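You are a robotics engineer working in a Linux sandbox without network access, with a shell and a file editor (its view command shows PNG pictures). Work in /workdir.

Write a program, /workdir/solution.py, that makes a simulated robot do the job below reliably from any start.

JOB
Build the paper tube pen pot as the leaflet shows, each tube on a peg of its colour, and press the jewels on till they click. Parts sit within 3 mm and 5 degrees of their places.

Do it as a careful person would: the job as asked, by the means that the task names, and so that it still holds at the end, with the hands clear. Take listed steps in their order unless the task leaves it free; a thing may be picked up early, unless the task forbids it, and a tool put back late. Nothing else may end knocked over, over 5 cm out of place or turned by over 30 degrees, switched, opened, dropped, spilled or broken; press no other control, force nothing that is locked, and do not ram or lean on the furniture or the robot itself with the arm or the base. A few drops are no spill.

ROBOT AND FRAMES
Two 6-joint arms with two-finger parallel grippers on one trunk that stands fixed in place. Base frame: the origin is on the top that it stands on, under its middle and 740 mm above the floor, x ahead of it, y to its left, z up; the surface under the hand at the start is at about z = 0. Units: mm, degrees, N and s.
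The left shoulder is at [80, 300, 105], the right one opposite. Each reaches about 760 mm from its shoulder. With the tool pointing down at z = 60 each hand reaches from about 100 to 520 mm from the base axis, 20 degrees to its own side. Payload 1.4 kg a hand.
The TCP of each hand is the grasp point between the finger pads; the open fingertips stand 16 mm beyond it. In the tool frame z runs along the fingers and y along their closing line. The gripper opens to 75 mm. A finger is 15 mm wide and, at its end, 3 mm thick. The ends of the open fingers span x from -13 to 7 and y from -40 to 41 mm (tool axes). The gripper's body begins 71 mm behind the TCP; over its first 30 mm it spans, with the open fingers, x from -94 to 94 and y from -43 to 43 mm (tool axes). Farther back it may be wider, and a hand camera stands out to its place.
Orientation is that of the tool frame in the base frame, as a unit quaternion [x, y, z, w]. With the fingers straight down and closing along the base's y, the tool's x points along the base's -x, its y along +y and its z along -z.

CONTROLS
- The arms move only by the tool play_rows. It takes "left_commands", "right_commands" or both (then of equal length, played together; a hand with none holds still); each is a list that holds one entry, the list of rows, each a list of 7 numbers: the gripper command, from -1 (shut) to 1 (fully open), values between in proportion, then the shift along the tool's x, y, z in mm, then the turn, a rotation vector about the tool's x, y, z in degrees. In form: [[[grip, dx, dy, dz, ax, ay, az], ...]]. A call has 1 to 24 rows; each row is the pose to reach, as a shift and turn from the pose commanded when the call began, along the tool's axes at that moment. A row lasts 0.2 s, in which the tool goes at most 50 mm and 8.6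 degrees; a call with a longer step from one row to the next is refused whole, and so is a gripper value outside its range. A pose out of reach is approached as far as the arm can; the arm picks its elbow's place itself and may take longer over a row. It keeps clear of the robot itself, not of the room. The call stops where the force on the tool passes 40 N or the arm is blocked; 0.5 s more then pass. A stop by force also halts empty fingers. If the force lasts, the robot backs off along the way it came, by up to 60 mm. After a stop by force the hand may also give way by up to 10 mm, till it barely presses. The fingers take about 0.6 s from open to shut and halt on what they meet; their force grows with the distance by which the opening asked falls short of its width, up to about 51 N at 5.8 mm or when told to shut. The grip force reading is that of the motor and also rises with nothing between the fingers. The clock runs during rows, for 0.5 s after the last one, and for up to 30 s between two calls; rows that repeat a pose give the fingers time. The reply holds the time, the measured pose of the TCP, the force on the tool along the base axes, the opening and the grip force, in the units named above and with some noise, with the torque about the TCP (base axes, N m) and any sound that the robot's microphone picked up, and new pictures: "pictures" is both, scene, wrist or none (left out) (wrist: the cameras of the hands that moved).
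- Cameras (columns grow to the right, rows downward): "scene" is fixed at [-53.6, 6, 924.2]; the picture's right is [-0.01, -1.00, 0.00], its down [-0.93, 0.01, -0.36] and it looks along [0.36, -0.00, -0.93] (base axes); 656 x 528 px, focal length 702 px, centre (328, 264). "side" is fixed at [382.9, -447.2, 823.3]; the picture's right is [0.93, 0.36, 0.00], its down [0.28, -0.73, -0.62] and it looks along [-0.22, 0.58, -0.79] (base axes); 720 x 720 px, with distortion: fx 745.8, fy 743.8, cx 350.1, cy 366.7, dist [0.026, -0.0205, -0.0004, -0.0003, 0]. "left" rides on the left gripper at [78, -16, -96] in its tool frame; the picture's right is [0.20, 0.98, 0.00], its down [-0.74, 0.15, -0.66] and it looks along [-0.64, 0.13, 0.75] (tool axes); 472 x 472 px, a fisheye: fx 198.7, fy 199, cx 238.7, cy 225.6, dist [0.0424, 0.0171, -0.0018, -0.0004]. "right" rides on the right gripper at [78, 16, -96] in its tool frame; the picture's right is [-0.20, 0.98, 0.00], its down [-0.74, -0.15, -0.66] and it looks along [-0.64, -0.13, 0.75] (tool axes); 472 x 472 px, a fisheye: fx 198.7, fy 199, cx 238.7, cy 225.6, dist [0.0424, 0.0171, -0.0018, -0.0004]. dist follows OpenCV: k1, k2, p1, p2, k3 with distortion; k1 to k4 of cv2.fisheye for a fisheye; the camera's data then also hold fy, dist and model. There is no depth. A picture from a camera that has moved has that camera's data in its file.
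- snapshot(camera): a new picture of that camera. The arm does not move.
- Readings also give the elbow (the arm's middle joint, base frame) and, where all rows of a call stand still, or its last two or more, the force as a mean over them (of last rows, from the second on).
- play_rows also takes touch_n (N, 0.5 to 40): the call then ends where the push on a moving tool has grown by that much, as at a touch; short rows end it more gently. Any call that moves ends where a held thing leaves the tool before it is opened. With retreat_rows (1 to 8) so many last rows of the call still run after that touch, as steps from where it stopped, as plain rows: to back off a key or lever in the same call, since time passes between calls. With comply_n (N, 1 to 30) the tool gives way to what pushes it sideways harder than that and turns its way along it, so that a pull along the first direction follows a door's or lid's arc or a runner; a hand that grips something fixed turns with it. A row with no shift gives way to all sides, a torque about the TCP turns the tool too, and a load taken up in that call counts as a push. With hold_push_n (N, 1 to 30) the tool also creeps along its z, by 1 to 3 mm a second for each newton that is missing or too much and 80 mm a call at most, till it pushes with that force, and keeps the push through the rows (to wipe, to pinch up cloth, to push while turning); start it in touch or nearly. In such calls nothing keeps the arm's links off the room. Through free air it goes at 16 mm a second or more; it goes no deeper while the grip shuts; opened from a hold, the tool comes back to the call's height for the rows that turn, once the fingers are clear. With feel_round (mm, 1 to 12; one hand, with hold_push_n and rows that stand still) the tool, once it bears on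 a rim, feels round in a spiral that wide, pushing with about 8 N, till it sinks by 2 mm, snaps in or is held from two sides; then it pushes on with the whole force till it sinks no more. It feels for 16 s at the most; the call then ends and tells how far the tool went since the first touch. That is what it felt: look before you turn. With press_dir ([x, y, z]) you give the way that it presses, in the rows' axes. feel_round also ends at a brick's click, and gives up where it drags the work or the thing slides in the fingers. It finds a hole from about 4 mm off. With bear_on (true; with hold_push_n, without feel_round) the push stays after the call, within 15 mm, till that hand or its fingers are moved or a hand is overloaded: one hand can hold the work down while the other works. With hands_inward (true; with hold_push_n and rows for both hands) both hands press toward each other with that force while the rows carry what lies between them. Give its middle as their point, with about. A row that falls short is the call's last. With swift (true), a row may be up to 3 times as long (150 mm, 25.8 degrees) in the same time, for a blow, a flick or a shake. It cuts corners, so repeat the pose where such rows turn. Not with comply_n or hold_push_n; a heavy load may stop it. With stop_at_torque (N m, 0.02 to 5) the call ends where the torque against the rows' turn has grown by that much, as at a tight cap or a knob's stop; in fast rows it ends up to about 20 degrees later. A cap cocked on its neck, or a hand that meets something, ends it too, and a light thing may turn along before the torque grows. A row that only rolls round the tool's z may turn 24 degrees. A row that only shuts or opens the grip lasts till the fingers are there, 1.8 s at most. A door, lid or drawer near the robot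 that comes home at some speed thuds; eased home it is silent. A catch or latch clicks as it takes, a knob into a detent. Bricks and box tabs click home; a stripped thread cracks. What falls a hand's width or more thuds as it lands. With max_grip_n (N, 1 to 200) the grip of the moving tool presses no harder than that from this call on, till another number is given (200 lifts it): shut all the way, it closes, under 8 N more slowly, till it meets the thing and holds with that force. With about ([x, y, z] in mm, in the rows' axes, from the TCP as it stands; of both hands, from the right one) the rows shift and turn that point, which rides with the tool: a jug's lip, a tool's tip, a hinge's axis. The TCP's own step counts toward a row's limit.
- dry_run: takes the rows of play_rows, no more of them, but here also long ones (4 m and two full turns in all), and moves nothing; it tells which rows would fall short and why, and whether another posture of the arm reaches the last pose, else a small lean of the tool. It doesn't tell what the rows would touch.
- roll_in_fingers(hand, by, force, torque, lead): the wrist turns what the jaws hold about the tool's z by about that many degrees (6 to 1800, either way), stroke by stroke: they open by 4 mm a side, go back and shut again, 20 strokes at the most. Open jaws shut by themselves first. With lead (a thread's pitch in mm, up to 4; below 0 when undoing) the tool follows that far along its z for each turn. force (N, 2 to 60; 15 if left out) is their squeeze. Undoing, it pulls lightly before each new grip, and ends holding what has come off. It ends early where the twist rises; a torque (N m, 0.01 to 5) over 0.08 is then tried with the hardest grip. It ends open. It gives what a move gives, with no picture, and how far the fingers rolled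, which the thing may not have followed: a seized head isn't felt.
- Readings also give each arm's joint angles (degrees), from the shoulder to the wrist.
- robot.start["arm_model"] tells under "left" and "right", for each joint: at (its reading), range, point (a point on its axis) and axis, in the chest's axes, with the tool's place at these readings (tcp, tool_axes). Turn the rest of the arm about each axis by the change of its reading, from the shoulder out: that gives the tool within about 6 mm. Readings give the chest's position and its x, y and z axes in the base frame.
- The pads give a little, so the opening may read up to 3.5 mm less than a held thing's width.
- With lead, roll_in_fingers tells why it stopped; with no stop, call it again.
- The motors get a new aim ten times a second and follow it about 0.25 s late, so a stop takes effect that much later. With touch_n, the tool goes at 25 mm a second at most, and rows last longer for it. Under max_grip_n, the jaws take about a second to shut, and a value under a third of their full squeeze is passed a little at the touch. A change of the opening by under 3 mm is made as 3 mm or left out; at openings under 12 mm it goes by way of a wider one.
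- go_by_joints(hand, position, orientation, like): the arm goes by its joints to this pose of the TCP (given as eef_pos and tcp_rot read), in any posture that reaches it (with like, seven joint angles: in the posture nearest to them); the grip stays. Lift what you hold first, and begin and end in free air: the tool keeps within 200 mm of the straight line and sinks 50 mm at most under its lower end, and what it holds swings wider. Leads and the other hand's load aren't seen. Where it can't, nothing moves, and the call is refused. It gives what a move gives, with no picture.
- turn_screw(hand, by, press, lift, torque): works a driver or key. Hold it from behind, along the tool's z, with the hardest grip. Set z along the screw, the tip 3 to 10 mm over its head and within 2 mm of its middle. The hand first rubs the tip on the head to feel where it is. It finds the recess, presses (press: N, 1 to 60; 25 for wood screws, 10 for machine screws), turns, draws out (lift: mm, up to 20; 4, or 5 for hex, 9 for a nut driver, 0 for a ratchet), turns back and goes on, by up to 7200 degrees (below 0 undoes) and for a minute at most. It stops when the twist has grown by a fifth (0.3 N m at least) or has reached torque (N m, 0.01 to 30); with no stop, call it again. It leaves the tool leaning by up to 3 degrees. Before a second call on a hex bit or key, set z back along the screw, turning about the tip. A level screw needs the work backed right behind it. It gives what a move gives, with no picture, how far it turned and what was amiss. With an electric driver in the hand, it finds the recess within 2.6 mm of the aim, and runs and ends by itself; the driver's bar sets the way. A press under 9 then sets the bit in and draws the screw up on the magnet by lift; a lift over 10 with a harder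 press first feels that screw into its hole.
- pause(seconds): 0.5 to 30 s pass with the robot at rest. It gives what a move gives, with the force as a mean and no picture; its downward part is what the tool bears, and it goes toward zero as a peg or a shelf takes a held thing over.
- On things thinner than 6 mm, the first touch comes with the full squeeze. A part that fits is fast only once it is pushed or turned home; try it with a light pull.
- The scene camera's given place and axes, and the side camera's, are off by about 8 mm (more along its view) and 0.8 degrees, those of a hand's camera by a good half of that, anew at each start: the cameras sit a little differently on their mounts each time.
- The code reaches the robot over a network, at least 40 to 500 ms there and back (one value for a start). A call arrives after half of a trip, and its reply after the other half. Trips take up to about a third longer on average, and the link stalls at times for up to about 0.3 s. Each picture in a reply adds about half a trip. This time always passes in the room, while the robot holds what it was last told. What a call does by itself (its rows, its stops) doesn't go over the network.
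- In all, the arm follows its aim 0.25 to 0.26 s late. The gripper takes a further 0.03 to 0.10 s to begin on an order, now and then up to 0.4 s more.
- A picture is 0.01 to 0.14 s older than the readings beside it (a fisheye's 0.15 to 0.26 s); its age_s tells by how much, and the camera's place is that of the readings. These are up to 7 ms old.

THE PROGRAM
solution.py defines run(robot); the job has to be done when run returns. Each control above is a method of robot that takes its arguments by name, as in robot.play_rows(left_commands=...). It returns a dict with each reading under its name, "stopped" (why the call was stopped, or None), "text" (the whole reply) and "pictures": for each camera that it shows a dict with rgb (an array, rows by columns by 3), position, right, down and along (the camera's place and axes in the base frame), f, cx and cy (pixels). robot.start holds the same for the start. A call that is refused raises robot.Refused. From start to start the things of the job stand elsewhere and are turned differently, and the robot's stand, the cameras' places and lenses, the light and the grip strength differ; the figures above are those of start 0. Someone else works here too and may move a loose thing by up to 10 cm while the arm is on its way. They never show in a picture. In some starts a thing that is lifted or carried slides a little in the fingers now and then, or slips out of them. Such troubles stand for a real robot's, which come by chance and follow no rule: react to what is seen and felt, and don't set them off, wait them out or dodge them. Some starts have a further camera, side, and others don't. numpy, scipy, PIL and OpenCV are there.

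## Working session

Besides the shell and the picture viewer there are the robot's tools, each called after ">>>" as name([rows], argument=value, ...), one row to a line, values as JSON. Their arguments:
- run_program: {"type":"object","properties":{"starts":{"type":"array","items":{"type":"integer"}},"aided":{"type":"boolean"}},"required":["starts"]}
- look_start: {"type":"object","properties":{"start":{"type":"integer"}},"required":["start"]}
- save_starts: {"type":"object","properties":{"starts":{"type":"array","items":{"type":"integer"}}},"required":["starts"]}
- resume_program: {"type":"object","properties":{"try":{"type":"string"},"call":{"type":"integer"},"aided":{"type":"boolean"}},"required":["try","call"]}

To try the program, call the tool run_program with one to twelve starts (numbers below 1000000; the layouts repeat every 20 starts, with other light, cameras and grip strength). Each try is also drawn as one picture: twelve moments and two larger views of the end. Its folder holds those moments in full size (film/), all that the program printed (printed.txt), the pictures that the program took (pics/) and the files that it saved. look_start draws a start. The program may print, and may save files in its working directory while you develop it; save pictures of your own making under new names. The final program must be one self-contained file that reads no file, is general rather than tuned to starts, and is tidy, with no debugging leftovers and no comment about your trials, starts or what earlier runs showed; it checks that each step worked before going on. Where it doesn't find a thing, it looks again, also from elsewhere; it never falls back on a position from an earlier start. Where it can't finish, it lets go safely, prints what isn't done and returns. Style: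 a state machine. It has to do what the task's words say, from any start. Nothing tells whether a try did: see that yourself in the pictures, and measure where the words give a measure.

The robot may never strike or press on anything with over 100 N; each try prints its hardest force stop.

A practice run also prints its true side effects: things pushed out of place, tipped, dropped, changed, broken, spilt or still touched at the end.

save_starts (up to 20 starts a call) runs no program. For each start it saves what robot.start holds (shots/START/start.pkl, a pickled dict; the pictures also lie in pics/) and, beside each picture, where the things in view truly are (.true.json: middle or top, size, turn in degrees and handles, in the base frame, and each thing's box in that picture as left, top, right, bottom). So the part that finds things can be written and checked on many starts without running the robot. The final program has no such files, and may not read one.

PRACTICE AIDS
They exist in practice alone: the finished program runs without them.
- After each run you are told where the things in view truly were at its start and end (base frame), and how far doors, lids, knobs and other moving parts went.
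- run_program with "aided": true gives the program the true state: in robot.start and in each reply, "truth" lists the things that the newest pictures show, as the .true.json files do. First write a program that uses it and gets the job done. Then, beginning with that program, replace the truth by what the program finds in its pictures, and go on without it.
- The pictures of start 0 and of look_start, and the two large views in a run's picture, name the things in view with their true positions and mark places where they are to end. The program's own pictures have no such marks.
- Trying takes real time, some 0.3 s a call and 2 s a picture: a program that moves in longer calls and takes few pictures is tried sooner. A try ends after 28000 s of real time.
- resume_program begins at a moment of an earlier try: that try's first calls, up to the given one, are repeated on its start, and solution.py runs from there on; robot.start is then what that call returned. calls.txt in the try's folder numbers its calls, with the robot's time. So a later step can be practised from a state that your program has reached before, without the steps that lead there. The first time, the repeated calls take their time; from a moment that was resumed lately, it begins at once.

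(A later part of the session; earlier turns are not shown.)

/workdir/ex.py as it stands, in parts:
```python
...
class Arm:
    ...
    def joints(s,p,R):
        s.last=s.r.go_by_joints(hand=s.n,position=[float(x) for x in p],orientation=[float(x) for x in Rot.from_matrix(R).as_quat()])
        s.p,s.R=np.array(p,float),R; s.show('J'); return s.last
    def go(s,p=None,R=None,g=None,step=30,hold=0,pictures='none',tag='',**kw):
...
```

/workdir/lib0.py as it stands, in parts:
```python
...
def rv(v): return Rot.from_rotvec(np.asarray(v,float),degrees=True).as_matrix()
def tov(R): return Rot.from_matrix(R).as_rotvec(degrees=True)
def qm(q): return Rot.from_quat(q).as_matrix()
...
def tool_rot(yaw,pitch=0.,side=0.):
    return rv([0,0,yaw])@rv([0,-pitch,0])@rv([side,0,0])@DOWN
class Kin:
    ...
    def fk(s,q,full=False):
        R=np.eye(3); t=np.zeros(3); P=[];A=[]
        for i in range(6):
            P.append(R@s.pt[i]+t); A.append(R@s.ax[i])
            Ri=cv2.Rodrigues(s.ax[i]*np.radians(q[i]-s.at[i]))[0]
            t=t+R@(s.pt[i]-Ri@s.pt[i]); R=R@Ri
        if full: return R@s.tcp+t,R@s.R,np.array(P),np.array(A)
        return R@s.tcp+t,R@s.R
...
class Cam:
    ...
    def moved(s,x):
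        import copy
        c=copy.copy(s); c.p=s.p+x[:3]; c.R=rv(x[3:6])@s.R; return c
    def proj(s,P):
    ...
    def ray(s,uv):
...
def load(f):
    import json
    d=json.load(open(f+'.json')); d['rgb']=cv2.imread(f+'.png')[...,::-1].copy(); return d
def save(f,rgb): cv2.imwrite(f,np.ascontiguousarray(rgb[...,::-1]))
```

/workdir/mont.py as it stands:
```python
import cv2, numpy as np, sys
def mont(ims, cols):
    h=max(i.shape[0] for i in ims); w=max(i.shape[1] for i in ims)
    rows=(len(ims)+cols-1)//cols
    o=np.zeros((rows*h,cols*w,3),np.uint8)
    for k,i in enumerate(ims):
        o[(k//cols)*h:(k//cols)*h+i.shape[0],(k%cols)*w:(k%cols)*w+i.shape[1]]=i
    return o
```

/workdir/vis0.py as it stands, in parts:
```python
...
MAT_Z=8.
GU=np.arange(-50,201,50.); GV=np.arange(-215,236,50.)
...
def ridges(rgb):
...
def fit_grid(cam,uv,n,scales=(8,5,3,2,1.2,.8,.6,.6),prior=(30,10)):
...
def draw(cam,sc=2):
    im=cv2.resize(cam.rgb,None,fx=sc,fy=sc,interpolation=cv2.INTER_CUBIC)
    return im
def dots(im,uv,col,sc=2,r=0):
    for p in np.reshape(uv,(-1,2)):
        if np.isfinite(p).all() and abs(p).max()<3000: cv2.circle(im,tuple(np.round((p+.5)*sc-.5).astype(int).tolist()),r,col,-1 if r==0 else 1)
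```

View /workdir/v/a.png

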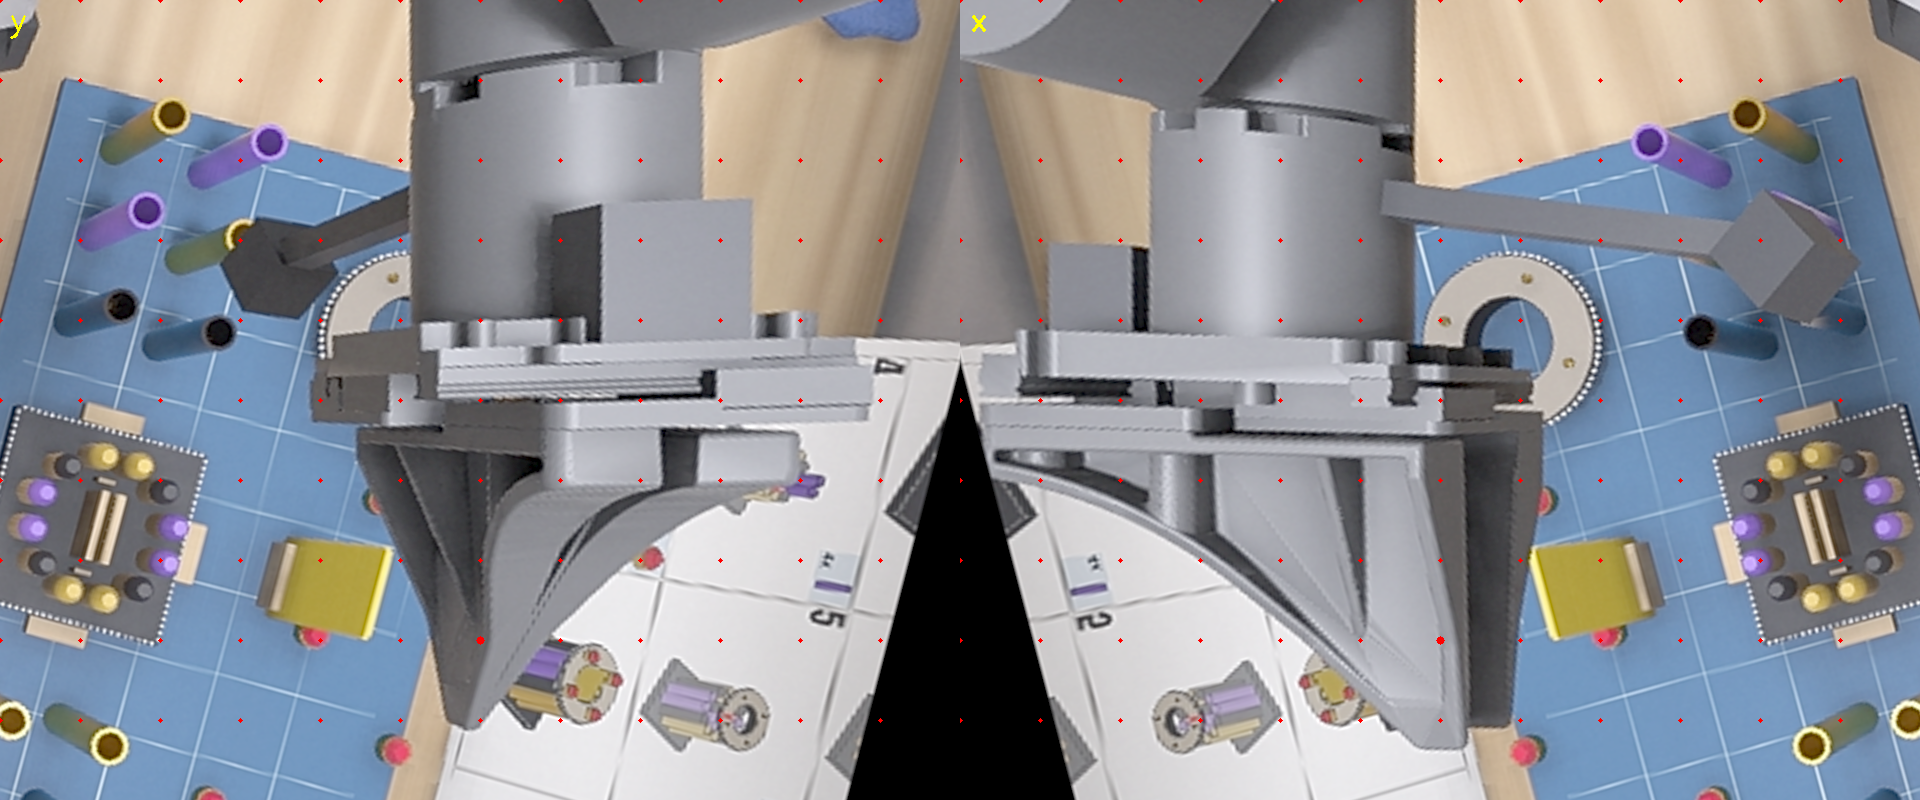

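```bash
cd /workdir; cat > solution.py <<'E'
import sys,os
sys.path.insert(0,'/workdir')
from ex import *
def run(robot):
    rng=np.random.default_rng(0); out=[]
    for name,s in (('left',1),('right',-1)):
        L=Arm(robot,name); L.show=lambda *a:None
        L.joints([380,s*290,200],tool_rot(0,20))
        for k in range(12):
            p=np.array([rng.uniform(200,400),47+s*rng.uniform(-60,160),rng.uniform(175,215)])
            az=np.degrees(np.arctan2(p[1]-s*300,p[0]-60)); r=np.hypot(p[1]-s*300,p[0]-60)
            R=tool_rot(az+rng.uniform(-35,35),max(25,(r-280)/5)+rng.uniform(0,8))
            out.append((name,L.go(p,R,hold=1,pictures='wrist')))
            if k%3==0:
                d=rng.normal(size=3); d*=10/np.linalg.norm(d)
                for sg in (1,-1):
                    L.go(p+sg*d)
                    out.append((name,L.go(p,hold=1,pictures='wrist')))
        L.go([380,s*290,200],tool_rot(0,20))
    pickle.dump((robot.start,out),open('cal.pkl','wb'))
E
```

```text
(no output)
```

>>> run_program(starts=[0,22])

```text
start 0: the program ran to its end; ended at 109 s after 60 calls; force stops 0; side effects: none; picture: runs/006_start0/film.png
truly, at the start (base frame, mm): gold paper tube middle [254.0, 215.0, 53.0], turned -90.0 degrees; black paper tube middle [199.0, 162.0, 53.0], turned -90.0 degrees; purple paper tube middle [199.0, -121.0, 53.0], turned -90.0 degrees; purple paper tube middle [254.0, 268.0, 53.0], turned -90.0 degrees; black paper tube middle [254.0, -121.0, 53.0], turned -90.0 degrees; gold paper tube middle [199.0, 268.0, 53.0], turned -90.0 degrees; gold paper tube middle [199.0, -68.0, 53.0], turned -90.0 degrees; black paper tube middle [199.0, -174.0, 53.0], turned -90.0 degrees; purple paper tube middle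 [254.0, -174.0, 53.0], turned -90.0 degrees; purple paper tube middle [199.0, 215.0, 53.0], turned -90.0 degrees; black paper tube middle [254.0, 162.0, 53.0], turned -90.0 degrees; gold paper tube middle [254.0, -68.0, 53.0], turned -90.0 degrees; glitter rim middle [393.0, 200.0, 20.0], turned -102.0 degrees; pot divider middle [359.0, 47.0, 68.0], turned -90.0 degrees; red jewel middle [406.0, 107.0, 16.0], turned -178.0 degrees; red jewel middle [452.0, -35.0, 16.0], turned 99.0 degrees
truly, at the end (base frame, mm): gold paper tube middle [254.0, 215.0, 53.0], turned -90.0 degrees; black paper tube middle [199.0, 162.0, 53.0], turned -90.0 degrees; purple paper tube middle [199.0, -121.0, 53.0], turned -90.0 degrees; purple paper tube middle [254.0, 268.0, 53.0], turned -90.0 degrees; black paper tube middle [254.0, -121.0, 53.0], turned -90.0 degrees; gold paper tube middle [199.0, 268.0, 53.0], turned -90.0 degrees; gold paper tube middle [199.0, -68.0, 53.0], turned -90.0 degrees; black paper tube middle [199.0, -174.0, 53.0], turned -90.0 degrees; purple paper tube middle [254.0, -174.0, 53.0], turned -90.0 degrees; purple paper tube middle [199.0, 215.0, 53.0], turned -90.0 degrees; black paper tube middle [254.0, 162.0, 53.0], turned -90.0 degrees; gold paper tube middle [254.0, -68.0, 53.0], turned -90.0 degrees; glitter rim middle [393.0, 200.0, 20.0], turned -102.0 degrees; pot divider middle [359.0, 47.0, 68.0], turned -90.0 degrees; red jewel middle [406.0, 107.0, 16.0], turned -178.0 degrees; red jewel middle [452.0, -35.0, 16.0], turned 99.0 degrees

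start 22: the program ran to its end; ended at 89 s after 60 calls; force stops 0; side effects: none; picture: runs/006_start22/film.png
truly, at the start (base frame, mm): gold paper tube middle [254.0, 215.0, 53.0], turned -90.0 degrees; black paper tube middle [199.0, 162.0, 53.0], turned -90.0 degrees; purple paper tube middle [199.0, -121.0, 53.0], turned -90.0 degrees; purple paper tube middle [254.0, 268.0, 53.0], turned -90.0 degrees; black paper tube middle [254.0, -121.0, 53.0], turned -90.0 degrees; gold paper tube middle [199.0, 268.0, 53.0], turned -90.0 degrees; gold paper tube middle [199.0, -68.0, 53.0], turned -90.0 degrees; black paper tube middle [199.0, -174.0, 53.0], turned -90.0 degrees; purple paper tube middle [254.0, -174.0, 53.0], turned -90.0 degrees; purple paper tube middle [199.0, 215.0, 53.0], turned -90.0 degrees; black paper tube middle [254.0, 162.0, 53.0], turned -90.0 degrees; gold paper tube middle [254.0, -68.0, 53.0], turned -90.0 degrees; glitter rim middle [369.0, 197.0, 20.0], turned -90.0 degrees; pot divider middle [359.0, 47.0, 68.0], turned -90.0 degrees; red jewel middle [452.0, 232.0, 16.0], turned -69.0 degrees; red jewel middle [390.0, -45.0, 16.0], turned -8.0 degrees
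truly, at the end (base frame, mm): gold paper tube middle [254.0, 215.0, 53.0], turned -90.0 degrees; black paper tube middle [199.0, 162.0, 53.0], turned -90.0 degrees; purple paper tube middle [199.0, -121.0, 53.0], turned -90.0 degrees; purple paper tube middle [254.0, 268.0, 53.0], turned -90.0 degrees; black paper tube middle [254.0, -121.0, 53.0], turned -90.0 degrees; gold paper tube middle [199.0, 268.0, 53.0], turned -90.0 degrees; gold paper tube middle [199.0, -68.0, 53.0], turned -90.0 degrees; black paper tube middle [199.0, -174.0, 53.0], turned -90.0 degrees; purple paper tube middle [254.0, -174.0, 53.0], turned -90.0 degrees; purple paper tube middle [199.0, 215.0, 53.0], turned -90.0 degrees; black paper tube middle [254.0, 162.0, 53.0], turned -90.0 degrees; gold paper tube middle [254.0, -68.0, 53.0], turned -90.0 degrees; glitter rim middle [369.0, 197.0, 20.0], turned -90.0 degrees; pot divider middle [359.0, 47.0, 68.0], turned -90.0 degrees; red jewel middle [452.0, 232.0, 16.0], turned -69.0 degrees; red jewel middle [390.0, -45.0, 16.0], turned -8.0 degrees
```

```bash
ls /workdir/runs
```

```text
002_start7
003_start0
004_start0
005_start0
006_start0
006_start22
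```

```bash
cd /workdir; cat > t2.py <<'E'
from vis0 import *
import pickle,sys
from scipy.optimize import least_squares
np.set_printoptions(suppress=True,linewidth=200)
for run in ('006_start0','006_start22'):
  st,out=pickle.load(open(f'runs/{run}/cal.pkl','rb'))
  for hand in ('left','right'):
    D=[]
    for n,r in out:
        if n!=hand: continue
        c=Cam(r['pictures'][n]); c.p=c.p-[239,47,0]
        uv,nn,w=ridges(c.rgb)
        x,inl,rms,sd=fit_grid(c,uv,nn,scales=(12,12,8,8,5,5,3,2,1.2,.8,.6,.6))
        c2=c.moved(x); R=qm(r[n+'_tcp_rot']); p=np.array(r[n+'_eef_pos'])-[239,47,0]
        off=R.T@(c.p-p); Rt=rv(x[3:])@R; pt=c2.p-Rt@off
        q=np.array(r[n+'_joint angles'])[[0,1,3,4,5,6]]
        D.append((p,R,pt,Rt,q,off,R.T@c.R))
        if run=='006_start0' and hand=='left' or inl.mean()<.7: print(inl.sum(),len(uv),round(rms,2),sd[:3].round(2),'dp',(pt-p).round(1),'dp_tool',(R.T@(pt-p)).round(1),'dr_tool',(R.T@x[3:]).round(2),q)
    K=Kin(st['arm_model'][hand],np.array(st['chest position']))
    print(run,hand,'off',np.mean([d[5] for d in D],0).round(2),np.std([d[5] for d in D],0).round(2),tov(D[0][6]).round(2))
    def res(x,mode):
        o=[]
        for p,R,pt,Rt,q,_,_ in D:
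            p1,R1=p.copy(),R
            if 'j' in mode:
                a,A=K.fk(q); b,B=K.fk(q+x[12:18]); p1=p1+b-a; R1=B@A.T@R1
            if 't' in mode: p1=p1+R1@x[:3]; R1=R1@rv(x[3:6])
            if 'w' in mode: p1=rv(x[9:12])@p1+x[6:9]; R1=rv(x[9:12])@R1
            o.append(np.r_[pt-p1,3*tov(Rt@R1.T)])
        return np.array(o)
    for mode in ('t','tw','tj','twj'):
        r=least_squares(lambda x:np.r_[res(x,mode).ravel(),x*.03],np.zeros(18))
        print('  ',mode,(res(r.x,mode).std(0)/[1,1,1,3,3,3]).round(2),r.x.round(1))
E
python3 t2.py
```

```text
1326 1387 0.2 [0.18 0.14 0.16] dp [ 0.9 -2.9 -6.6] dp_tool [0.9 0.2 7.2] dr_tool [-1.    3.13  3.84] [ 38.7   6.   88.7  59.7  71.1 -34. ]
1331 1404 0.2 [0.18 0.13 0.16] dp [ 1.6 -3.3 -6.4] dp_tool [0.3 0.9 7.3] dr_tool [-0.96  3.16  3.99] [ 38.7   5.9  88.4  60.1  70.8 -34.3]
1327 1394 0.21 [0.18 0.13 0.16] dp [ 0.4 -4.7 -6.8] dp_tool [-0.4 -0.6  8.2] dr_tool [-0.84  3.2   4.2 ] [ 38.8   6.1  88.6  59.8  71.1 -34. ]
1436 1482 0.15 [0.21 0.12 0.16] dp [ 0.9 -5.1 -4.4] dp_tool [-1.7 -1.9  6.3] dr_tool [-0.83  3.04  4.12] [ 16.3 -13.4  99.6  68.9  69.5 -37.4]
1152 1325 0.23 [0.14 0.14 0.18] dp [ 7.5 -1.2 -3. ] dp_tool [-5.   1.5  6.3] dr_tool [-3.11  0.21  5.39] [ 52.3 -27.1 113.4  67.5 104.7  28. ]
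1420 1492 0.18 [0.16 0.11 0.15] dp [ 1.1 -3.8 -5.7] dp_tool [-0.5 -0.   6.9] dr_tool [-1.42  3.06  4.45] [ 43.2  -9.7 103.5  59.5  75.2 -27.2]
1437 1519 0.18 [0.15 0.11 0.15] dp [ 2.6 -2.5 -5.7] dp_tool [0.2 1.8 6.5] dr_tool [-1.54  3.06  4.2 ] [ 43.2  -9.7 103.7  59.6  74.9 -27.4]
1452 1521 0.17 [0.15 0.11 0.15] dp [ 1.4 -3.9 -6. ] dp_tool [-0.5  0.3  7.3] dr_tool [-1.41  3.1   4.44] [ 43.3  -9.6 103.6  59.3  75.2 -27.1]
941 1154 0.18 [0.38 0.2  0.19] dp [ 3.4 -4.6 -2.9] dp_tool [-1.8 -4.2  4.5] dr_tool [-2.18  1.18  4.96] [17.6  1.  88.3 60.4 96.  10.1]
1402 1447 0.19 [0.2  0.24 0.16] dp [ 3.7 -3.6 -5.4] dp_tool [-2.1  0.6  7.1] dr_tool [-2.9   1.79  4.95] [52.6  5.  82.9 64.7 91.1  2.1]
1533 1654 0.16 [0.19 0.12 0.17] dp [ 3.4 -3.2 -3.8] dp_tool [-2.2 -0.6  5.6] dr_tool [-2.01  2.23  4.44] [ 24.6 -15.8 100.2  66.4  84.5 -10.2]
1511 1633 0.16 [0.19 0.12 0.17] dp [ 3.2 -2.8 -3.8] dp_tool [-1.8 -0.3  5.4] dr_tool [-1.91  2.24  4.36] [ 24.3 -15.7 100.   66.7  84.1 -10.6]
1500 1614 0.16 [0.19 0.12 0.17] dp [ 2.9 -4.2 -3.7] dp_tool [-2.3 -1.7  5.6] dr_tool [-1.85  2.2   4.59] [ 24.4 -15.9 100.3  66.3  84.4 -10.3]
1629 1775 0.21 [0.15 0.11 0.14] dp [ 5.2 -1.5 -3. ] dp_tool [-3.6  0.3  5. ] dr_tool [-2.58  1.34  4.71] [ 29.4 -17.6 106.8  65.5  94.1   8.6]
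1488 1674 0.21 [0.22 0.12 0.11] dp [ 4.1 -2.7 -2.6] dp_tool [-2.5 -2.8  4.1] dr_tool [-2.58  0.21  5.24] [ 27.    2.7  89.1  65.2 101.7  26.1]
1518 1593 0.18 [0.14 0.16 0.13] dp [ 4.6 -3.5 -5.4] dp_tool [-2.7 -0.5  7.4] dr_tool [-3.33  0.71  5.4 ] [ 55.6   4.2  85.9  64.9 100.2  20.7]
1512 1589 0.18 [0.14 0.16 0.13] dp [ 4.1 -3.2 -6.5] dp_tool [-1.6 -0.4  8.1] dr_tool [-3.32  0.71  5.45] [ 55.8   4.2  85.8  64.9 100.3  20.8]
1528 1612 0.18 [0.14 0.16 0.13] dp [ 5.8 -2.6 -5.6] dp_tool [-3.1  1.   7.8] dr_tool [-3.42  0.74  5.23] [ 55.7   4.2  85.9  65.1 100.1  20.5]
1268 1349 0.18 [0.15 0.13 0.19] dp [ 5.6 -2.4 -3.8] dp_tool [-3.6  1.5  6. ] dr_tool [-3.03  1.28  5.18] [ 51.5 -18.9 107.1  65.8  96.2  12.6]
553 1503 0.38 [0.78 0.41 0.65] dp [13.7 18.5  3.5] dp_tool [-5.3 22.6 -0.8] dr_tool [5.99 1.8  2.08] [36.6  9.  86.  52.9 95.5  8.6]
006_start0 left off [ 78.37 -15.5  -97.01] [0.32 0.25 0.24] [-34.34 -27.94  74.68]
   t [2.33 4.77 2.25 1.7  1.49 0.46] [-2.   0.9  6.1 -1.7  1.9  4.6  0.   0.   0.   0.   0.   0.   0.   0.   0.   0.   0.   0. ]
   tw [1.87 4.56 2.22 1.65 1.31 0.45] [ 1.2 -2.  13.7  0.1  1.4  4.6  5.   6.9  5.9  1.6 -0.9  0.9  0.   0.   0.   0.   0.   0. ]
   tj [2.3  4.87 2.05 1.66 1.05 0.48] [-11.2 -19.9   2.8   0.2   0.7 -23.   -0.    0.   -0.    0.    0.    0.    0.5   0.4   0.3   0.3   2.3 -27.2]
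   twj [2.   4.56 1.73 1.64 1.02 0.46] [ -3.  -24.5  18.2   1.    0.5 -23.7  11.1  -1.1  32.6  -0.2  -2.3   1.4   0.8   1.3   2.9  -1.3   1.5 -28.3]
428 1016 0.48 [0.26 0.55 1.6 ] dp [-11.7   8.5 -14.2] dp_tool [13.1 12.8  8.7] dr_tool [-0.4  -6.41 -1.41] [ 64.9  -9.8  98.3  66.6 108.7  34.8]
645 1027 0.5 [0.22 0.51 1.05] dp [-10.2  11.6   0.6] dp_tool [ 3.2 14.9 -2.6] dr_tool [-0.99 -3.49 -0.21] [ 64.9  -9.8  98.3  67.  108.7  34.8]
320 1003 0.56 [0.29 1.03 0.47] dp [ -7.9  -4.4 -35.3] dp_tool [25.8 -0.5 25.6] dr_tool [ -0.75 -10.09  -2.72] [ 65.1  -9.9  98.4  66.8 109.   35.2]
276 503 0.42 [0.38 0.49 0.48] dp [-13.7  47.2 -37.2] dp_tool [25.9 48.9 27.1] dr_tool [ 14.13 -10.12  -3.18] [ 56.8  25.8  63.1  48.9 116.6  26.6]
006_start0 right off [ 78.44  17.44 -96.7 ] [0.35 0.24 0.24] [-29.51 -36.24  96.81]
   t [ 4.05  9.   13.39  2.17  2.65  2.06] [-0.4 11.8 -1.3  0.9 -3.8 -1.1  0.   0.   0.   0.   0.   0.   0.   0.   0.   0.   0.   0. ]
   tw [ 2.03  8.38 11.74  2.04  2.59  2.35] [11.2  2.9 -2.8 -1.6 -2.1  2.3 13.9  5.2 -2.5 -2.2 -4.   1.3  0.   0.   0.   0.   0.   0. ]
   tj [ 1.53  8.51 13.52  2.11  2.66  2.08] [  0.4  23.7  -2.5   1.5  -2.5  23.5  -0.   -0.    0.    0.   -0.    0.    1.5   0.9  -1.2  -0.7   1.  -23.4]
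   twj [ 2.42  7.24 11.52  2.24  2.47  2.41] [ 24.2  12.6  24.    0.1  -1.4  13.7 -12.9   6.7 115.8   0.5  -7.6   4.9  -2.3   5.4  13.8 -15.3  -1.6 -10.2]
568 1316 0.34 [0.46 0.39 0.46] dp [14.2 27.8  1.7] dp_tool [ 19.6  19.9 -13.9] dr_tool [ 4.84 -1.07 -2.56] [ 38.9   5.9  88.5  59.9  71.2 -34.2]
556 1583 0.32 [0.61 0.3  0.34] dp [18.8 25.6  7.8] dp_tool [-8.8 31.3 -3.5] dr_tool [ 5.3   7.72 -2.44] [36.9  9.1 85.2 53.5 95.7  8.8]
006_start22 left off [ 78.83 -16.06 -97.38] [0.18 0.44 0.21] [-34.28 -27.87  74.61]
   t [ 5.57 23.48  3.3   1.7   2.25  0.41] [-1.2 -1.   5.4 -1.   2.8 -0.3  0.   0.   0.   0.   0.   0.   0.   0.   0.   0.   0.   0. ]
   tw [ 7.9  20.31  4.    1.69  2.19  0.39] [ -59.4   -2.5 -109.1    1.4    1.3    3.6    4.5   -0.8 -128.9    1.3    0.9    4.6    0.     0.     0.     0.     0.     0. ]
   tj [ 6.22 20.73  5.4   1.65  2.03  0.39] [-34.9 -43.5 -22.2   1.4   0.7 -57.2   0.   -0.   -0.   -0.   -0.   -0.   -2.    3.6   1.9  -3.9   1.1 -58.8]
   twj [ 8.3  16.55  4.34  1.99  1.98  0.39] [ -11.3   42.5 -184.8    1.8   -1.4 -122.4    9.1  -12.3 -163.3   -3.4   -5.9    4.    -0.7    8.8    1.5   -1.4    0.1 -126.2]
297 1420 0.47 [0.88 0.43 0.55] dp [29.6 14.3 22.2] dp_tool [-39.2  -5.6  -3.2] dr_tool [-4.1   7.71 -1.54] [41.3 -9.8 99.7 60.4 92.6  4.8]
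309 1442 0.49 [1.02 0.46 0.62] dp [31.  15.6 21.6] dp_tool [-40.5  -5.3  -1.7] dr_tool [-4.15  8.04 -1.55] [41.6 -9.8 99.6 60.5 92.9  5.3]
294 1432 0.49 [1.59 0.58 0.67] dp [62.1 18.9 15.4] dp_tool [-61.  -20.9  17.3] dr_tool [-7.74 15.32  0.9 ] [41.4 -9.7 99.8 60.1 92.8  5. ]
288 576 0.34 [0.4  0.43 0.35] dp [-28.7  58.3 -11.3] dp_tool [-4.4 62.3 21.3] dr_tool [20.41 -3.05 -1.7 ] [48.1 13.2 83.2 37.  93.9  3.7]
200 929 0.46 [0.56 0.7  0.36] dp [ 23.3  70.9 -27.2] dp_tool [-30.9  53.3  50.1] dr_tool [12.92  6.04 -1.63] [ 65.   -9.7  98.2  66.6 108.7  34.7]
218 965 0.44 [0.51 0.73 0.33] dp [ 25.5  71.3 -27.3] dp_tool [-32.8  53.   50.9] dr_tool [13.17  6.39 -1.33] [ 65.   -9.8  98.1  67.  108.8  34.7]
185 923 0.33 [0.43 0.78 0.45] dp [ 17.6  63.3 -28.5] dp_tool [-22.6  49.4  46.6] dr_tool [11.73  3.69 -2.43] [ 65.1  -9.9  98.4  66.7 109.   35.1]
268 446 0.38 [0.45 0.81 0.56] dp [-16.   42.7 -33.6] dp_tool [25.7 45.3 22.2] dr_tool [ 15.22 -12.98  -0.85] [ 56.5  26.   62.8  48.9 116.4  26.6]
333 1427 0.44 [0.89 0.41 0.51] dp [39.1 19.5 20.6] dp_tool [-48.2   2.3   1.4] dr_tool [-3.01 10.75 -2.11] [42.9 -6.6 95.6 65.4 98.6 17.4]
312 728 0.4 [0.25 0.4  0.32] dp [-16.2  34.2 -14.9] dp_tool [ 6.6 37.4 14.5] dr_tool [14.11 -7.4  -0.03] [ 51.5  16.4  81.7  39.1 102.3  13.2]
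304 686 0.36 [0.25 0.42 0.3 ] dp [-16.6  34.7 -14.8] dp_tool [ 6.7 38.1 14.5] dr_tool [14.05 -7.6  -0.15] [ 51.5  16.2  82.   38.8 102.4  13.2]
316 722 0.38 [0.24 0.39 0.29] dp [-16.   35.3 -15.4] dp_tool [ 6.3 38.2 15.4] dr_tool [13.96 -7.46 -0.15] [ 51.5  16.6  81.5  39.3 102.4  13.2]
006_start22 right off [ 79.27  16.75 -97.25] [0.23 0.41 0.2 ] [-29.42 -36.12  96.78]
   t [22.09 21.07 18.62  4.08  8.52  4.05] [-14.6  21.3  11.7   6.5   0.2  -0.2   0.    0.    0.    0.    0.    0.    0.    0.    0.    0.    0.    0. ]
   tw [17.4  21.27 14.01  4.09  8.42  4.3 ] [ -44.3   43.8  -91.9    3.4   -1.8    0.3   44.9  -13.4 -106.    -3.7   -0.1   -1.4    0.     0.     0.     0.     0.     0. ]
   tj [18.73 18.88 15.73  3.61  8.26  4.05] [ -22.1  -27.8  -62.8   -1.6   -8.9 -125.8   -0.    -0.     0.     0.     0.    -0.    -2.8    8.     5.9   -8.8   -1.3  124.1]
   twj [19.31 16.87 10.73  3.15  8.14  3.99] [   5.4  -19.7  -97.3    4.8   -7.8 -130.6   -0.8   21.5  -27.6   11.4  -18.1    8.5  -10.3   24.2  -10.5    7.6   -4.6  130.5]
```

```bash
cd /workdir; cat >> vis0.py <<'E'
def grid_terms(p,R,d,dn,dt):
    """p (H,3), R (H,3,3); rays in camera axes -> residual px, jacobian, on-mat flag"""
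    def hit(v):
        v=np.einsum('hij,nj->hni',R,v); s=(MAT_Z-p[:,2:3])/np.minimum(v[...,2],-1e-2)
        return v*s[...,None]
    v=hit(d); P=p[:,None]+v; gn=(hit(dn)-v)*2; gt=(hit(dt)-v)*2
    ax=np.abs(gt[...,0])>np.abs(gt[...,1])
    pick=lambda a:np.where(ax,a[...,1],a[...,0])
    val=pick(P)
    near=np.where(ax,np.clip(np.round((val+15)/50)*50-15,GV[0],GV[-1]),np.clip(np.round(val/50)*50,GU[0],GU[-1]))
    mm=np.hypot(pick(gn),pick(gt))+1e-6
    g=np.stack([~ax,ax,-pick(v)/v[...,2]],-1)
    J=np.concatenate([g,np.radians(np.cross(v,g))],-1)/mm[...,None]
    ok=(P[...,0]>-66)&(P[...,0]<206)&(np.abs(P[...,1])<241)&((np.abs(P[...,0])>57)|(np.abs(P[...,1])>57))
    ok&=np.abs(pick(gt))<0.45*np.hypot(gt[...,0],gt[...,1])
    return (val-near)/mm,J,ok,mm
def settle(p,R,rays,scales,W0):
    x=np.zeros((len(p),6))
    for sc in scales:
        r,J,ok,mm=grid_terms(p+x[:,:3],rv(x[:,3:])@R,*rays)
        w=4*ok/(1+(r/sc)**2)**2
        Jw=np.swapaxes(J*w[...,None],1,2); H=Jw@J+W0
        x=x-np.linalg.solve(H,Jw@r[...,None]+(x@W0)[...,None])[...,0]
    return p+x[:,:3],rv(x[:,3:])@R,ok&(np.abs(r)<0.8),H
def locate(cam,pivot,wide=True):
    uv,n,w=ridges(cam.rgb)
    rays=[cam.ray(u)@cam.R for u in (uv,uv+.5*n,uv+.5*n[:,::-1]*[1,-1])]
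    W0=np.diag([15.**-2]*3+[5.**-2]*3)
    g=np.array([-6,-3,0,3,6.]) if wide else np.zeros(1)
    D=rv(np.stack(np.meshgrid(g,g,g),-1).reshape(-1,3))
    p=pivot+D@(cam.p-pivot); R=D@cam.R
    k=np.linspace(0,len(uv)-1,250).astype(int)
    p,R,inl,_=settle(p,R,[a[k] for a in rays],(6,6,4,3,2,1.2,.8),W0)
    b=np.argmax(inl.sum(1))
    p,R,inl,H=settle(p[b:b+1],R[b:b+1],rays,(1.5,1,.7,.6,.6),W0)
    import copy
    c=copy.copy(cam); c.p,c.R=p[0],R[0]
    return c,inl[0],np.sqrt(np.diag(np.linalg.inv(H[0])))
E
cat > t2.py <<'E'
from vis0 import *
import pickle,sys,time
from scipy.optimize import least_squares
np.set_printoptions(suppress=True,linewidth=200)
for run in ('006_start0','006_start22'):
  st,out=pickle.load(open(f'runs/{run}/cal.pkl','rb'))
  for hand in ('left','right'):
    D=[]
    for n,r in out:
        if n!=hand: continue
        c=Cam(r['pictures'][n]); c.p=c.p-[239,47,0]
        R=qm(r[n+'_tcp_rot']); p=np.array(r[n+'_eef_pos'])-[239,47,0]
        t=time.time(); c2,inl,sd=locate(c,p); t=time.time()-t
        off=R.T@(c.p-p); Rt=c2.R@c.R.T@R; pt=c2.p-Rt@off
        q=np.array(r[n+'_joint angles'])[[0,1,3,4,5,6]]
        D.append((p,R,pt,Rt,q,off,R.T@c.R))
        if inl.mean()<.7: print(inl.sum(),len(inl),sd[:3].round(2),'dp',(pt-p).round(1),'dr_tool',tov(R.T@Rt).round(2),q)
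    K=Kin(st['arm_model'][hand],np.array(st['chest position']))
    print(run,hand,t,np.mean([d[2]-d[0] for d in D],0).round(1))
    def res(x,mode):
        o=[]
        for p,R,pt,Rt,q,_,_ in D:
            p1,R1=p.copy(),R
            if 'j' in mode:
                a,A=K.fk(q); b,B=K.fk(q+x[12:18]); p1=p1+b-a; R1=B@A.T@R1
            if 't' in mode: p1=p1+R1@x[:3]; R1=R1@rv(x[3:6])
            if 'w' in mode: p1=rv(x[9:12])@p1+x[6:9]; R1=rv(x[9:12])@R1
            o.append(np.r_[pt-p1,3*tov(Rt@R1.T)])
        return np.array(o)
    for mode in ('t','tw','tj','twj'):
        r=least_squares(lambda x:np.r_[res(x,mode).ravel(),x*.1],np.zeros(18))
        print('  ',mode,(res(r.x,mode).std(0)/[1,1,1,3,3,3]).round(2),r.x.round(1))
E
python3 t2.py
```

```text
006_start0 left 0.0625007152557373 [ 3.3 -3.3 -4.8]
   t [1.24 1.4  1.41 0.36 1.3  0.17] [-1.8 -0.4  6.5 -2.1  1.9  4.7  0.   0.   0.   0.   0.   0.   0.   0.   0.   0.   0.   0. ]
   tw [1.28 0.85 1.46 0.24 0.84 0.17] [ -4.3  -0.9  -1.5  -1.    0.8   3.8   2.5   5.9 -10.2   1.9  -0.3  -0.3   0.    0.    0.    0.    0.    0. ]
   tj [1.15 1.25 1.02 0.26 0.16 0.17] [-4.6 -2.8  1.4 -0.3  0.1  2.9  0.   0.  -0.  -0.   0.   0.   1.1  1.3 -0.4  0.7  2.8 -0.9]
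   twj [0.55 0.59 0.38 0.09 0.1  0.16] [-3.2 -2.6  0.9  0.  -0.   2.6  4.6 -6.4  0.5  0.1 -1.2 -0.8  0.1  1.3 -0.3  1.7  2.3 -1. ]
006_start0 right 0.06509184837341309 [-7.  -3.4  6.7]
   t [ 2.15 21.68  1.68  0.95  0.8   0.2 ] [  0.9   0.6 -10.4  -0.   -2.8  -0.7   0.    0.    0.    0.    0.    0.    0.    0.    0.    0.    0.    0. ]
   tw [ 6.68 13.37  1.86  0.8   0.76  0.2 ] [ -64.1   -5.3  -87.3   -4.2   -0.4   -6.1   10.1   14.6 -101.3    1.4   -2.1   -6.9    0.     0.     0.     0.     0.     0. ]
   tj [ 9.56 14.25  2.5   0.7   0.47  0.21] [-41.    5.2 -66.    1.2  -0.4   0.3   0.    0.   -0.   -0.   -0.    0.   -1.3  -3.6  20.8 -20.1  -1.8  -2.2]
   twj [ 7.48 12.57  1.73  0.61  0.7   0.21] [-55.9  -8.7 -75.5  -3.2  -0.7  -0.1  -5.2  -1.8 -86.7  -2.6   1.3  -6.7   0.   -4.4   7.2  -8.2  -1.4  -5.5]
006_start22 left 0.07133197784423828 [ 1.6  9.8 -5.5]
   t [2.77 2.4  0.91 0.51 1.21 0.15] [ 7.9  7.6  1.8 -1.6  2.7 -0.1  0.   0.   0.   0.   0.   0.   0.   0.   0.   0.   0.   0. ]
   tw [1.72 1.54 1.41 0.42 0.78 0.14] [ 4.1  1.7 -3.  -1.   1.2 -0.4  1.5 11.3 -7.2  1.7  0.7 -0.   0.   0.   0.   0.   0.   0. ]
   tj [0.67 2.2  0.77 0.21 0.11 0.14] [-2.   2.  -8.6 -0.1  0.2 -1.  -0.  -0.  -0.  -0.   0.   0.  -0.1  1.   1.7 -0.   1.8 -1.1]
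   twj [0.45 0.55 0.33 0.08 0.1  0.13] [ 3.5  1.2 -2.4 -0.5  0.1 -0.7  4.3 -5.9  0.7  0.1 -0.8 -1.9 -1.4  0.7  0.2  2.4  1.2 -0.1]
006_start22 right 0.06957054138183594 [-5.6 -0.2  6.5]
   t [ 1.91 21.01  1.9   2.05  0.53  0.36] [-1.5  2.3 -8.6  3.3 -3.4  1.5  0.   0.   0.   0.   0.   0.   0.   0.   0.   0.   0.   0. ]
   tw [ 5.62 12.39  3.52  1.46  0.71  0.36] [ -68.6   -2.   -91.9   -2.1   -1.    -2.6   17.9    6.4 -111.5   -0.    -3.3   -6.5    0.     0.     0.     0.     0.     0. ]
   tj [10.17 12.95  2.09  0.61  0.43  0.28] [-46.8   9.6 -73.2   0.2  -0.7  -5.8  -0.    0.    0.    0.   -0.    0.   -0.3  -2.9  22.5 -22.2   3.3   6.8]
   twj [ 7.14 11.57  1.59  0.6   0.7   0.23] [ -65.3   -2.6  -87.7   -4.3   -0.4   -0.4    2.    -0.6 -110.4   -2.2    0.7   -7.     0.9   -3.8    4.7   -6.2    3.6   -2.6]
```

```bash
cd /workdir; cat > t3.py <<'E'
from vis0 import *
from mont import mont
import pickle
ims=[]
for s in range(20):
    st=pickle.load(open(f'shots/{s}/start.pkl','rb'))
    for h in ('left','right'):
        c=Cam(st['pictures'][h]); R=qm(st[h+'_tcp_rot']); p=np.array(st[h+'_eef_pos'])
        uv=c.proj(p+np.array([[5,-39,16],[5,39,16.],[5,0,16]])@R.T)
        if s<3: print(c.f,c.c,c.k,c.rgb.shape,(R.T@(c.p-p)).round(1),uv.round(1).tolist())
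        im=draw(c,2); dots(im,uv,(255,0,0),2,2)
        x,y=(uv[2]*2).astype(int)
        ims.append(im[y-70:y+110,x-190:x+190])
save('v/a.png',mont(ims,5))
E
python3 t3.py
```

```text
[198.7 199. ] [238.7 225.6] [ 0.0424  0.0171 -0.0018 -0.0004] (472, 472, 3) [ 78.2 -15.3 -97. ] [[182.0, 190.3], [291.9, 209.2], [238.8, 199.5]]
[198.7 199. ] [238.7 225.6] [ 0.0424  0.0171 -0.0018 -0.0004] (472, 472, 3) [ 79.7  17.3 -96.4] [[183.5, 211.5], [292.8, 192.8], [236.2, 201.9]]
[198.7 199. ] [238.7 225.6] [ 0.0424  0.0171 -0.0018 -0.0004] (472, 472, 3) [ 79.1 -16.2 -96.7] [[183.0, 191.5], [292.6, 210.2], [239.7, 200.7]]
[198.7 199. ] [238.7 225.6] [ 0.0424  0.0171 -0.0018 -0.0004] (472, 472, 3) [ 79.   15.4 -96.6] [[185.7, 210.5], [295.5, 191.7], [238.7, 200.8]]
[198.7 199. ] [238.7 225.6] [ 0.0424  0.0171 -0.0018 -0.0004] (472, 472, 3) [ 77.1 -17.1 -96.8] [[184.9, 189.1], [295.1, 208.1], [242.0, 198.3]]
[198.7 199. ] [238.7 225.6] [ 0.0424  0.0171 -0.0018 -0.0004] (472, 472, 3) [ 76.5  17.1 -96.8] [[182.2, 207.8], [292.7, 188.4], [235.4, 197.8]]
```

View /workdir/v/a.png

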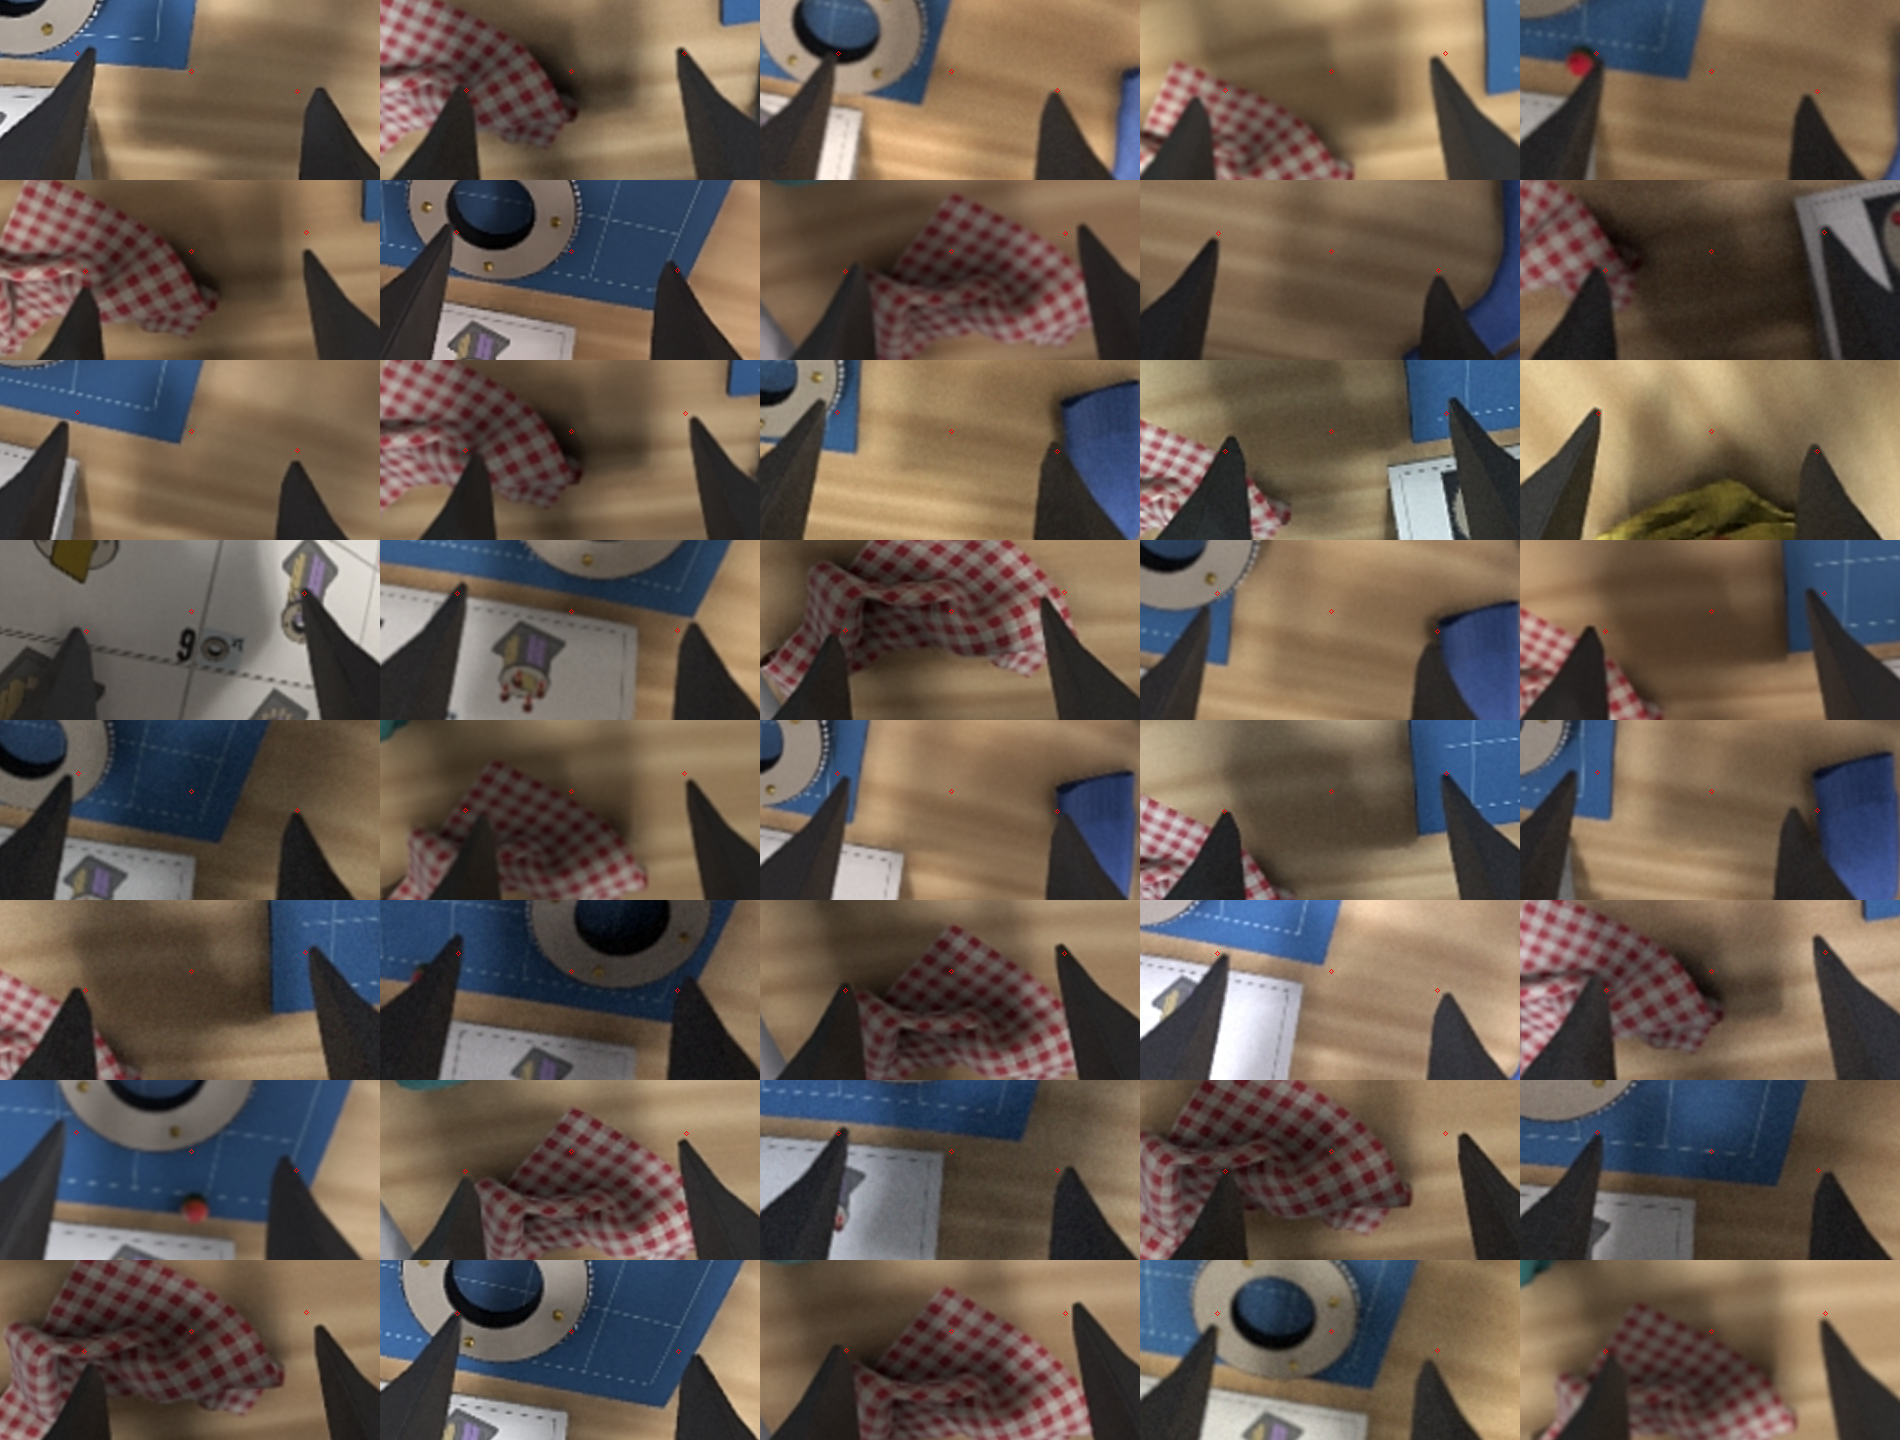

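```bash
cd /workdir; cat > t3.py <<'E'
from vis0 import *
from mont import mont
import pickle
st,out=pickle.load(open('runs/006_start0/cal.pkl','rb'))
ims=[]
for h in ('left','right'):
    m=np.mean([r['pictures'][h]['rgb'] for n,r in out if n==h],0)
    m=(255*(m/255)**.7).astype(np.uint8)
    im=cv2.resize(m[175:275,130:350],None,fx=8,fy=8,interpolation=cv2.INTER_CUBIC)
    for x in range(130,350,10):
        for y in range(180,275,10): dots(im,np.array([x-130,y-175.]),(255,0,0),8,1)
    ims.append(im)
save('v/a.png',mont(ims,1))
E
python3 t3.py
```

```text
(no output)
```

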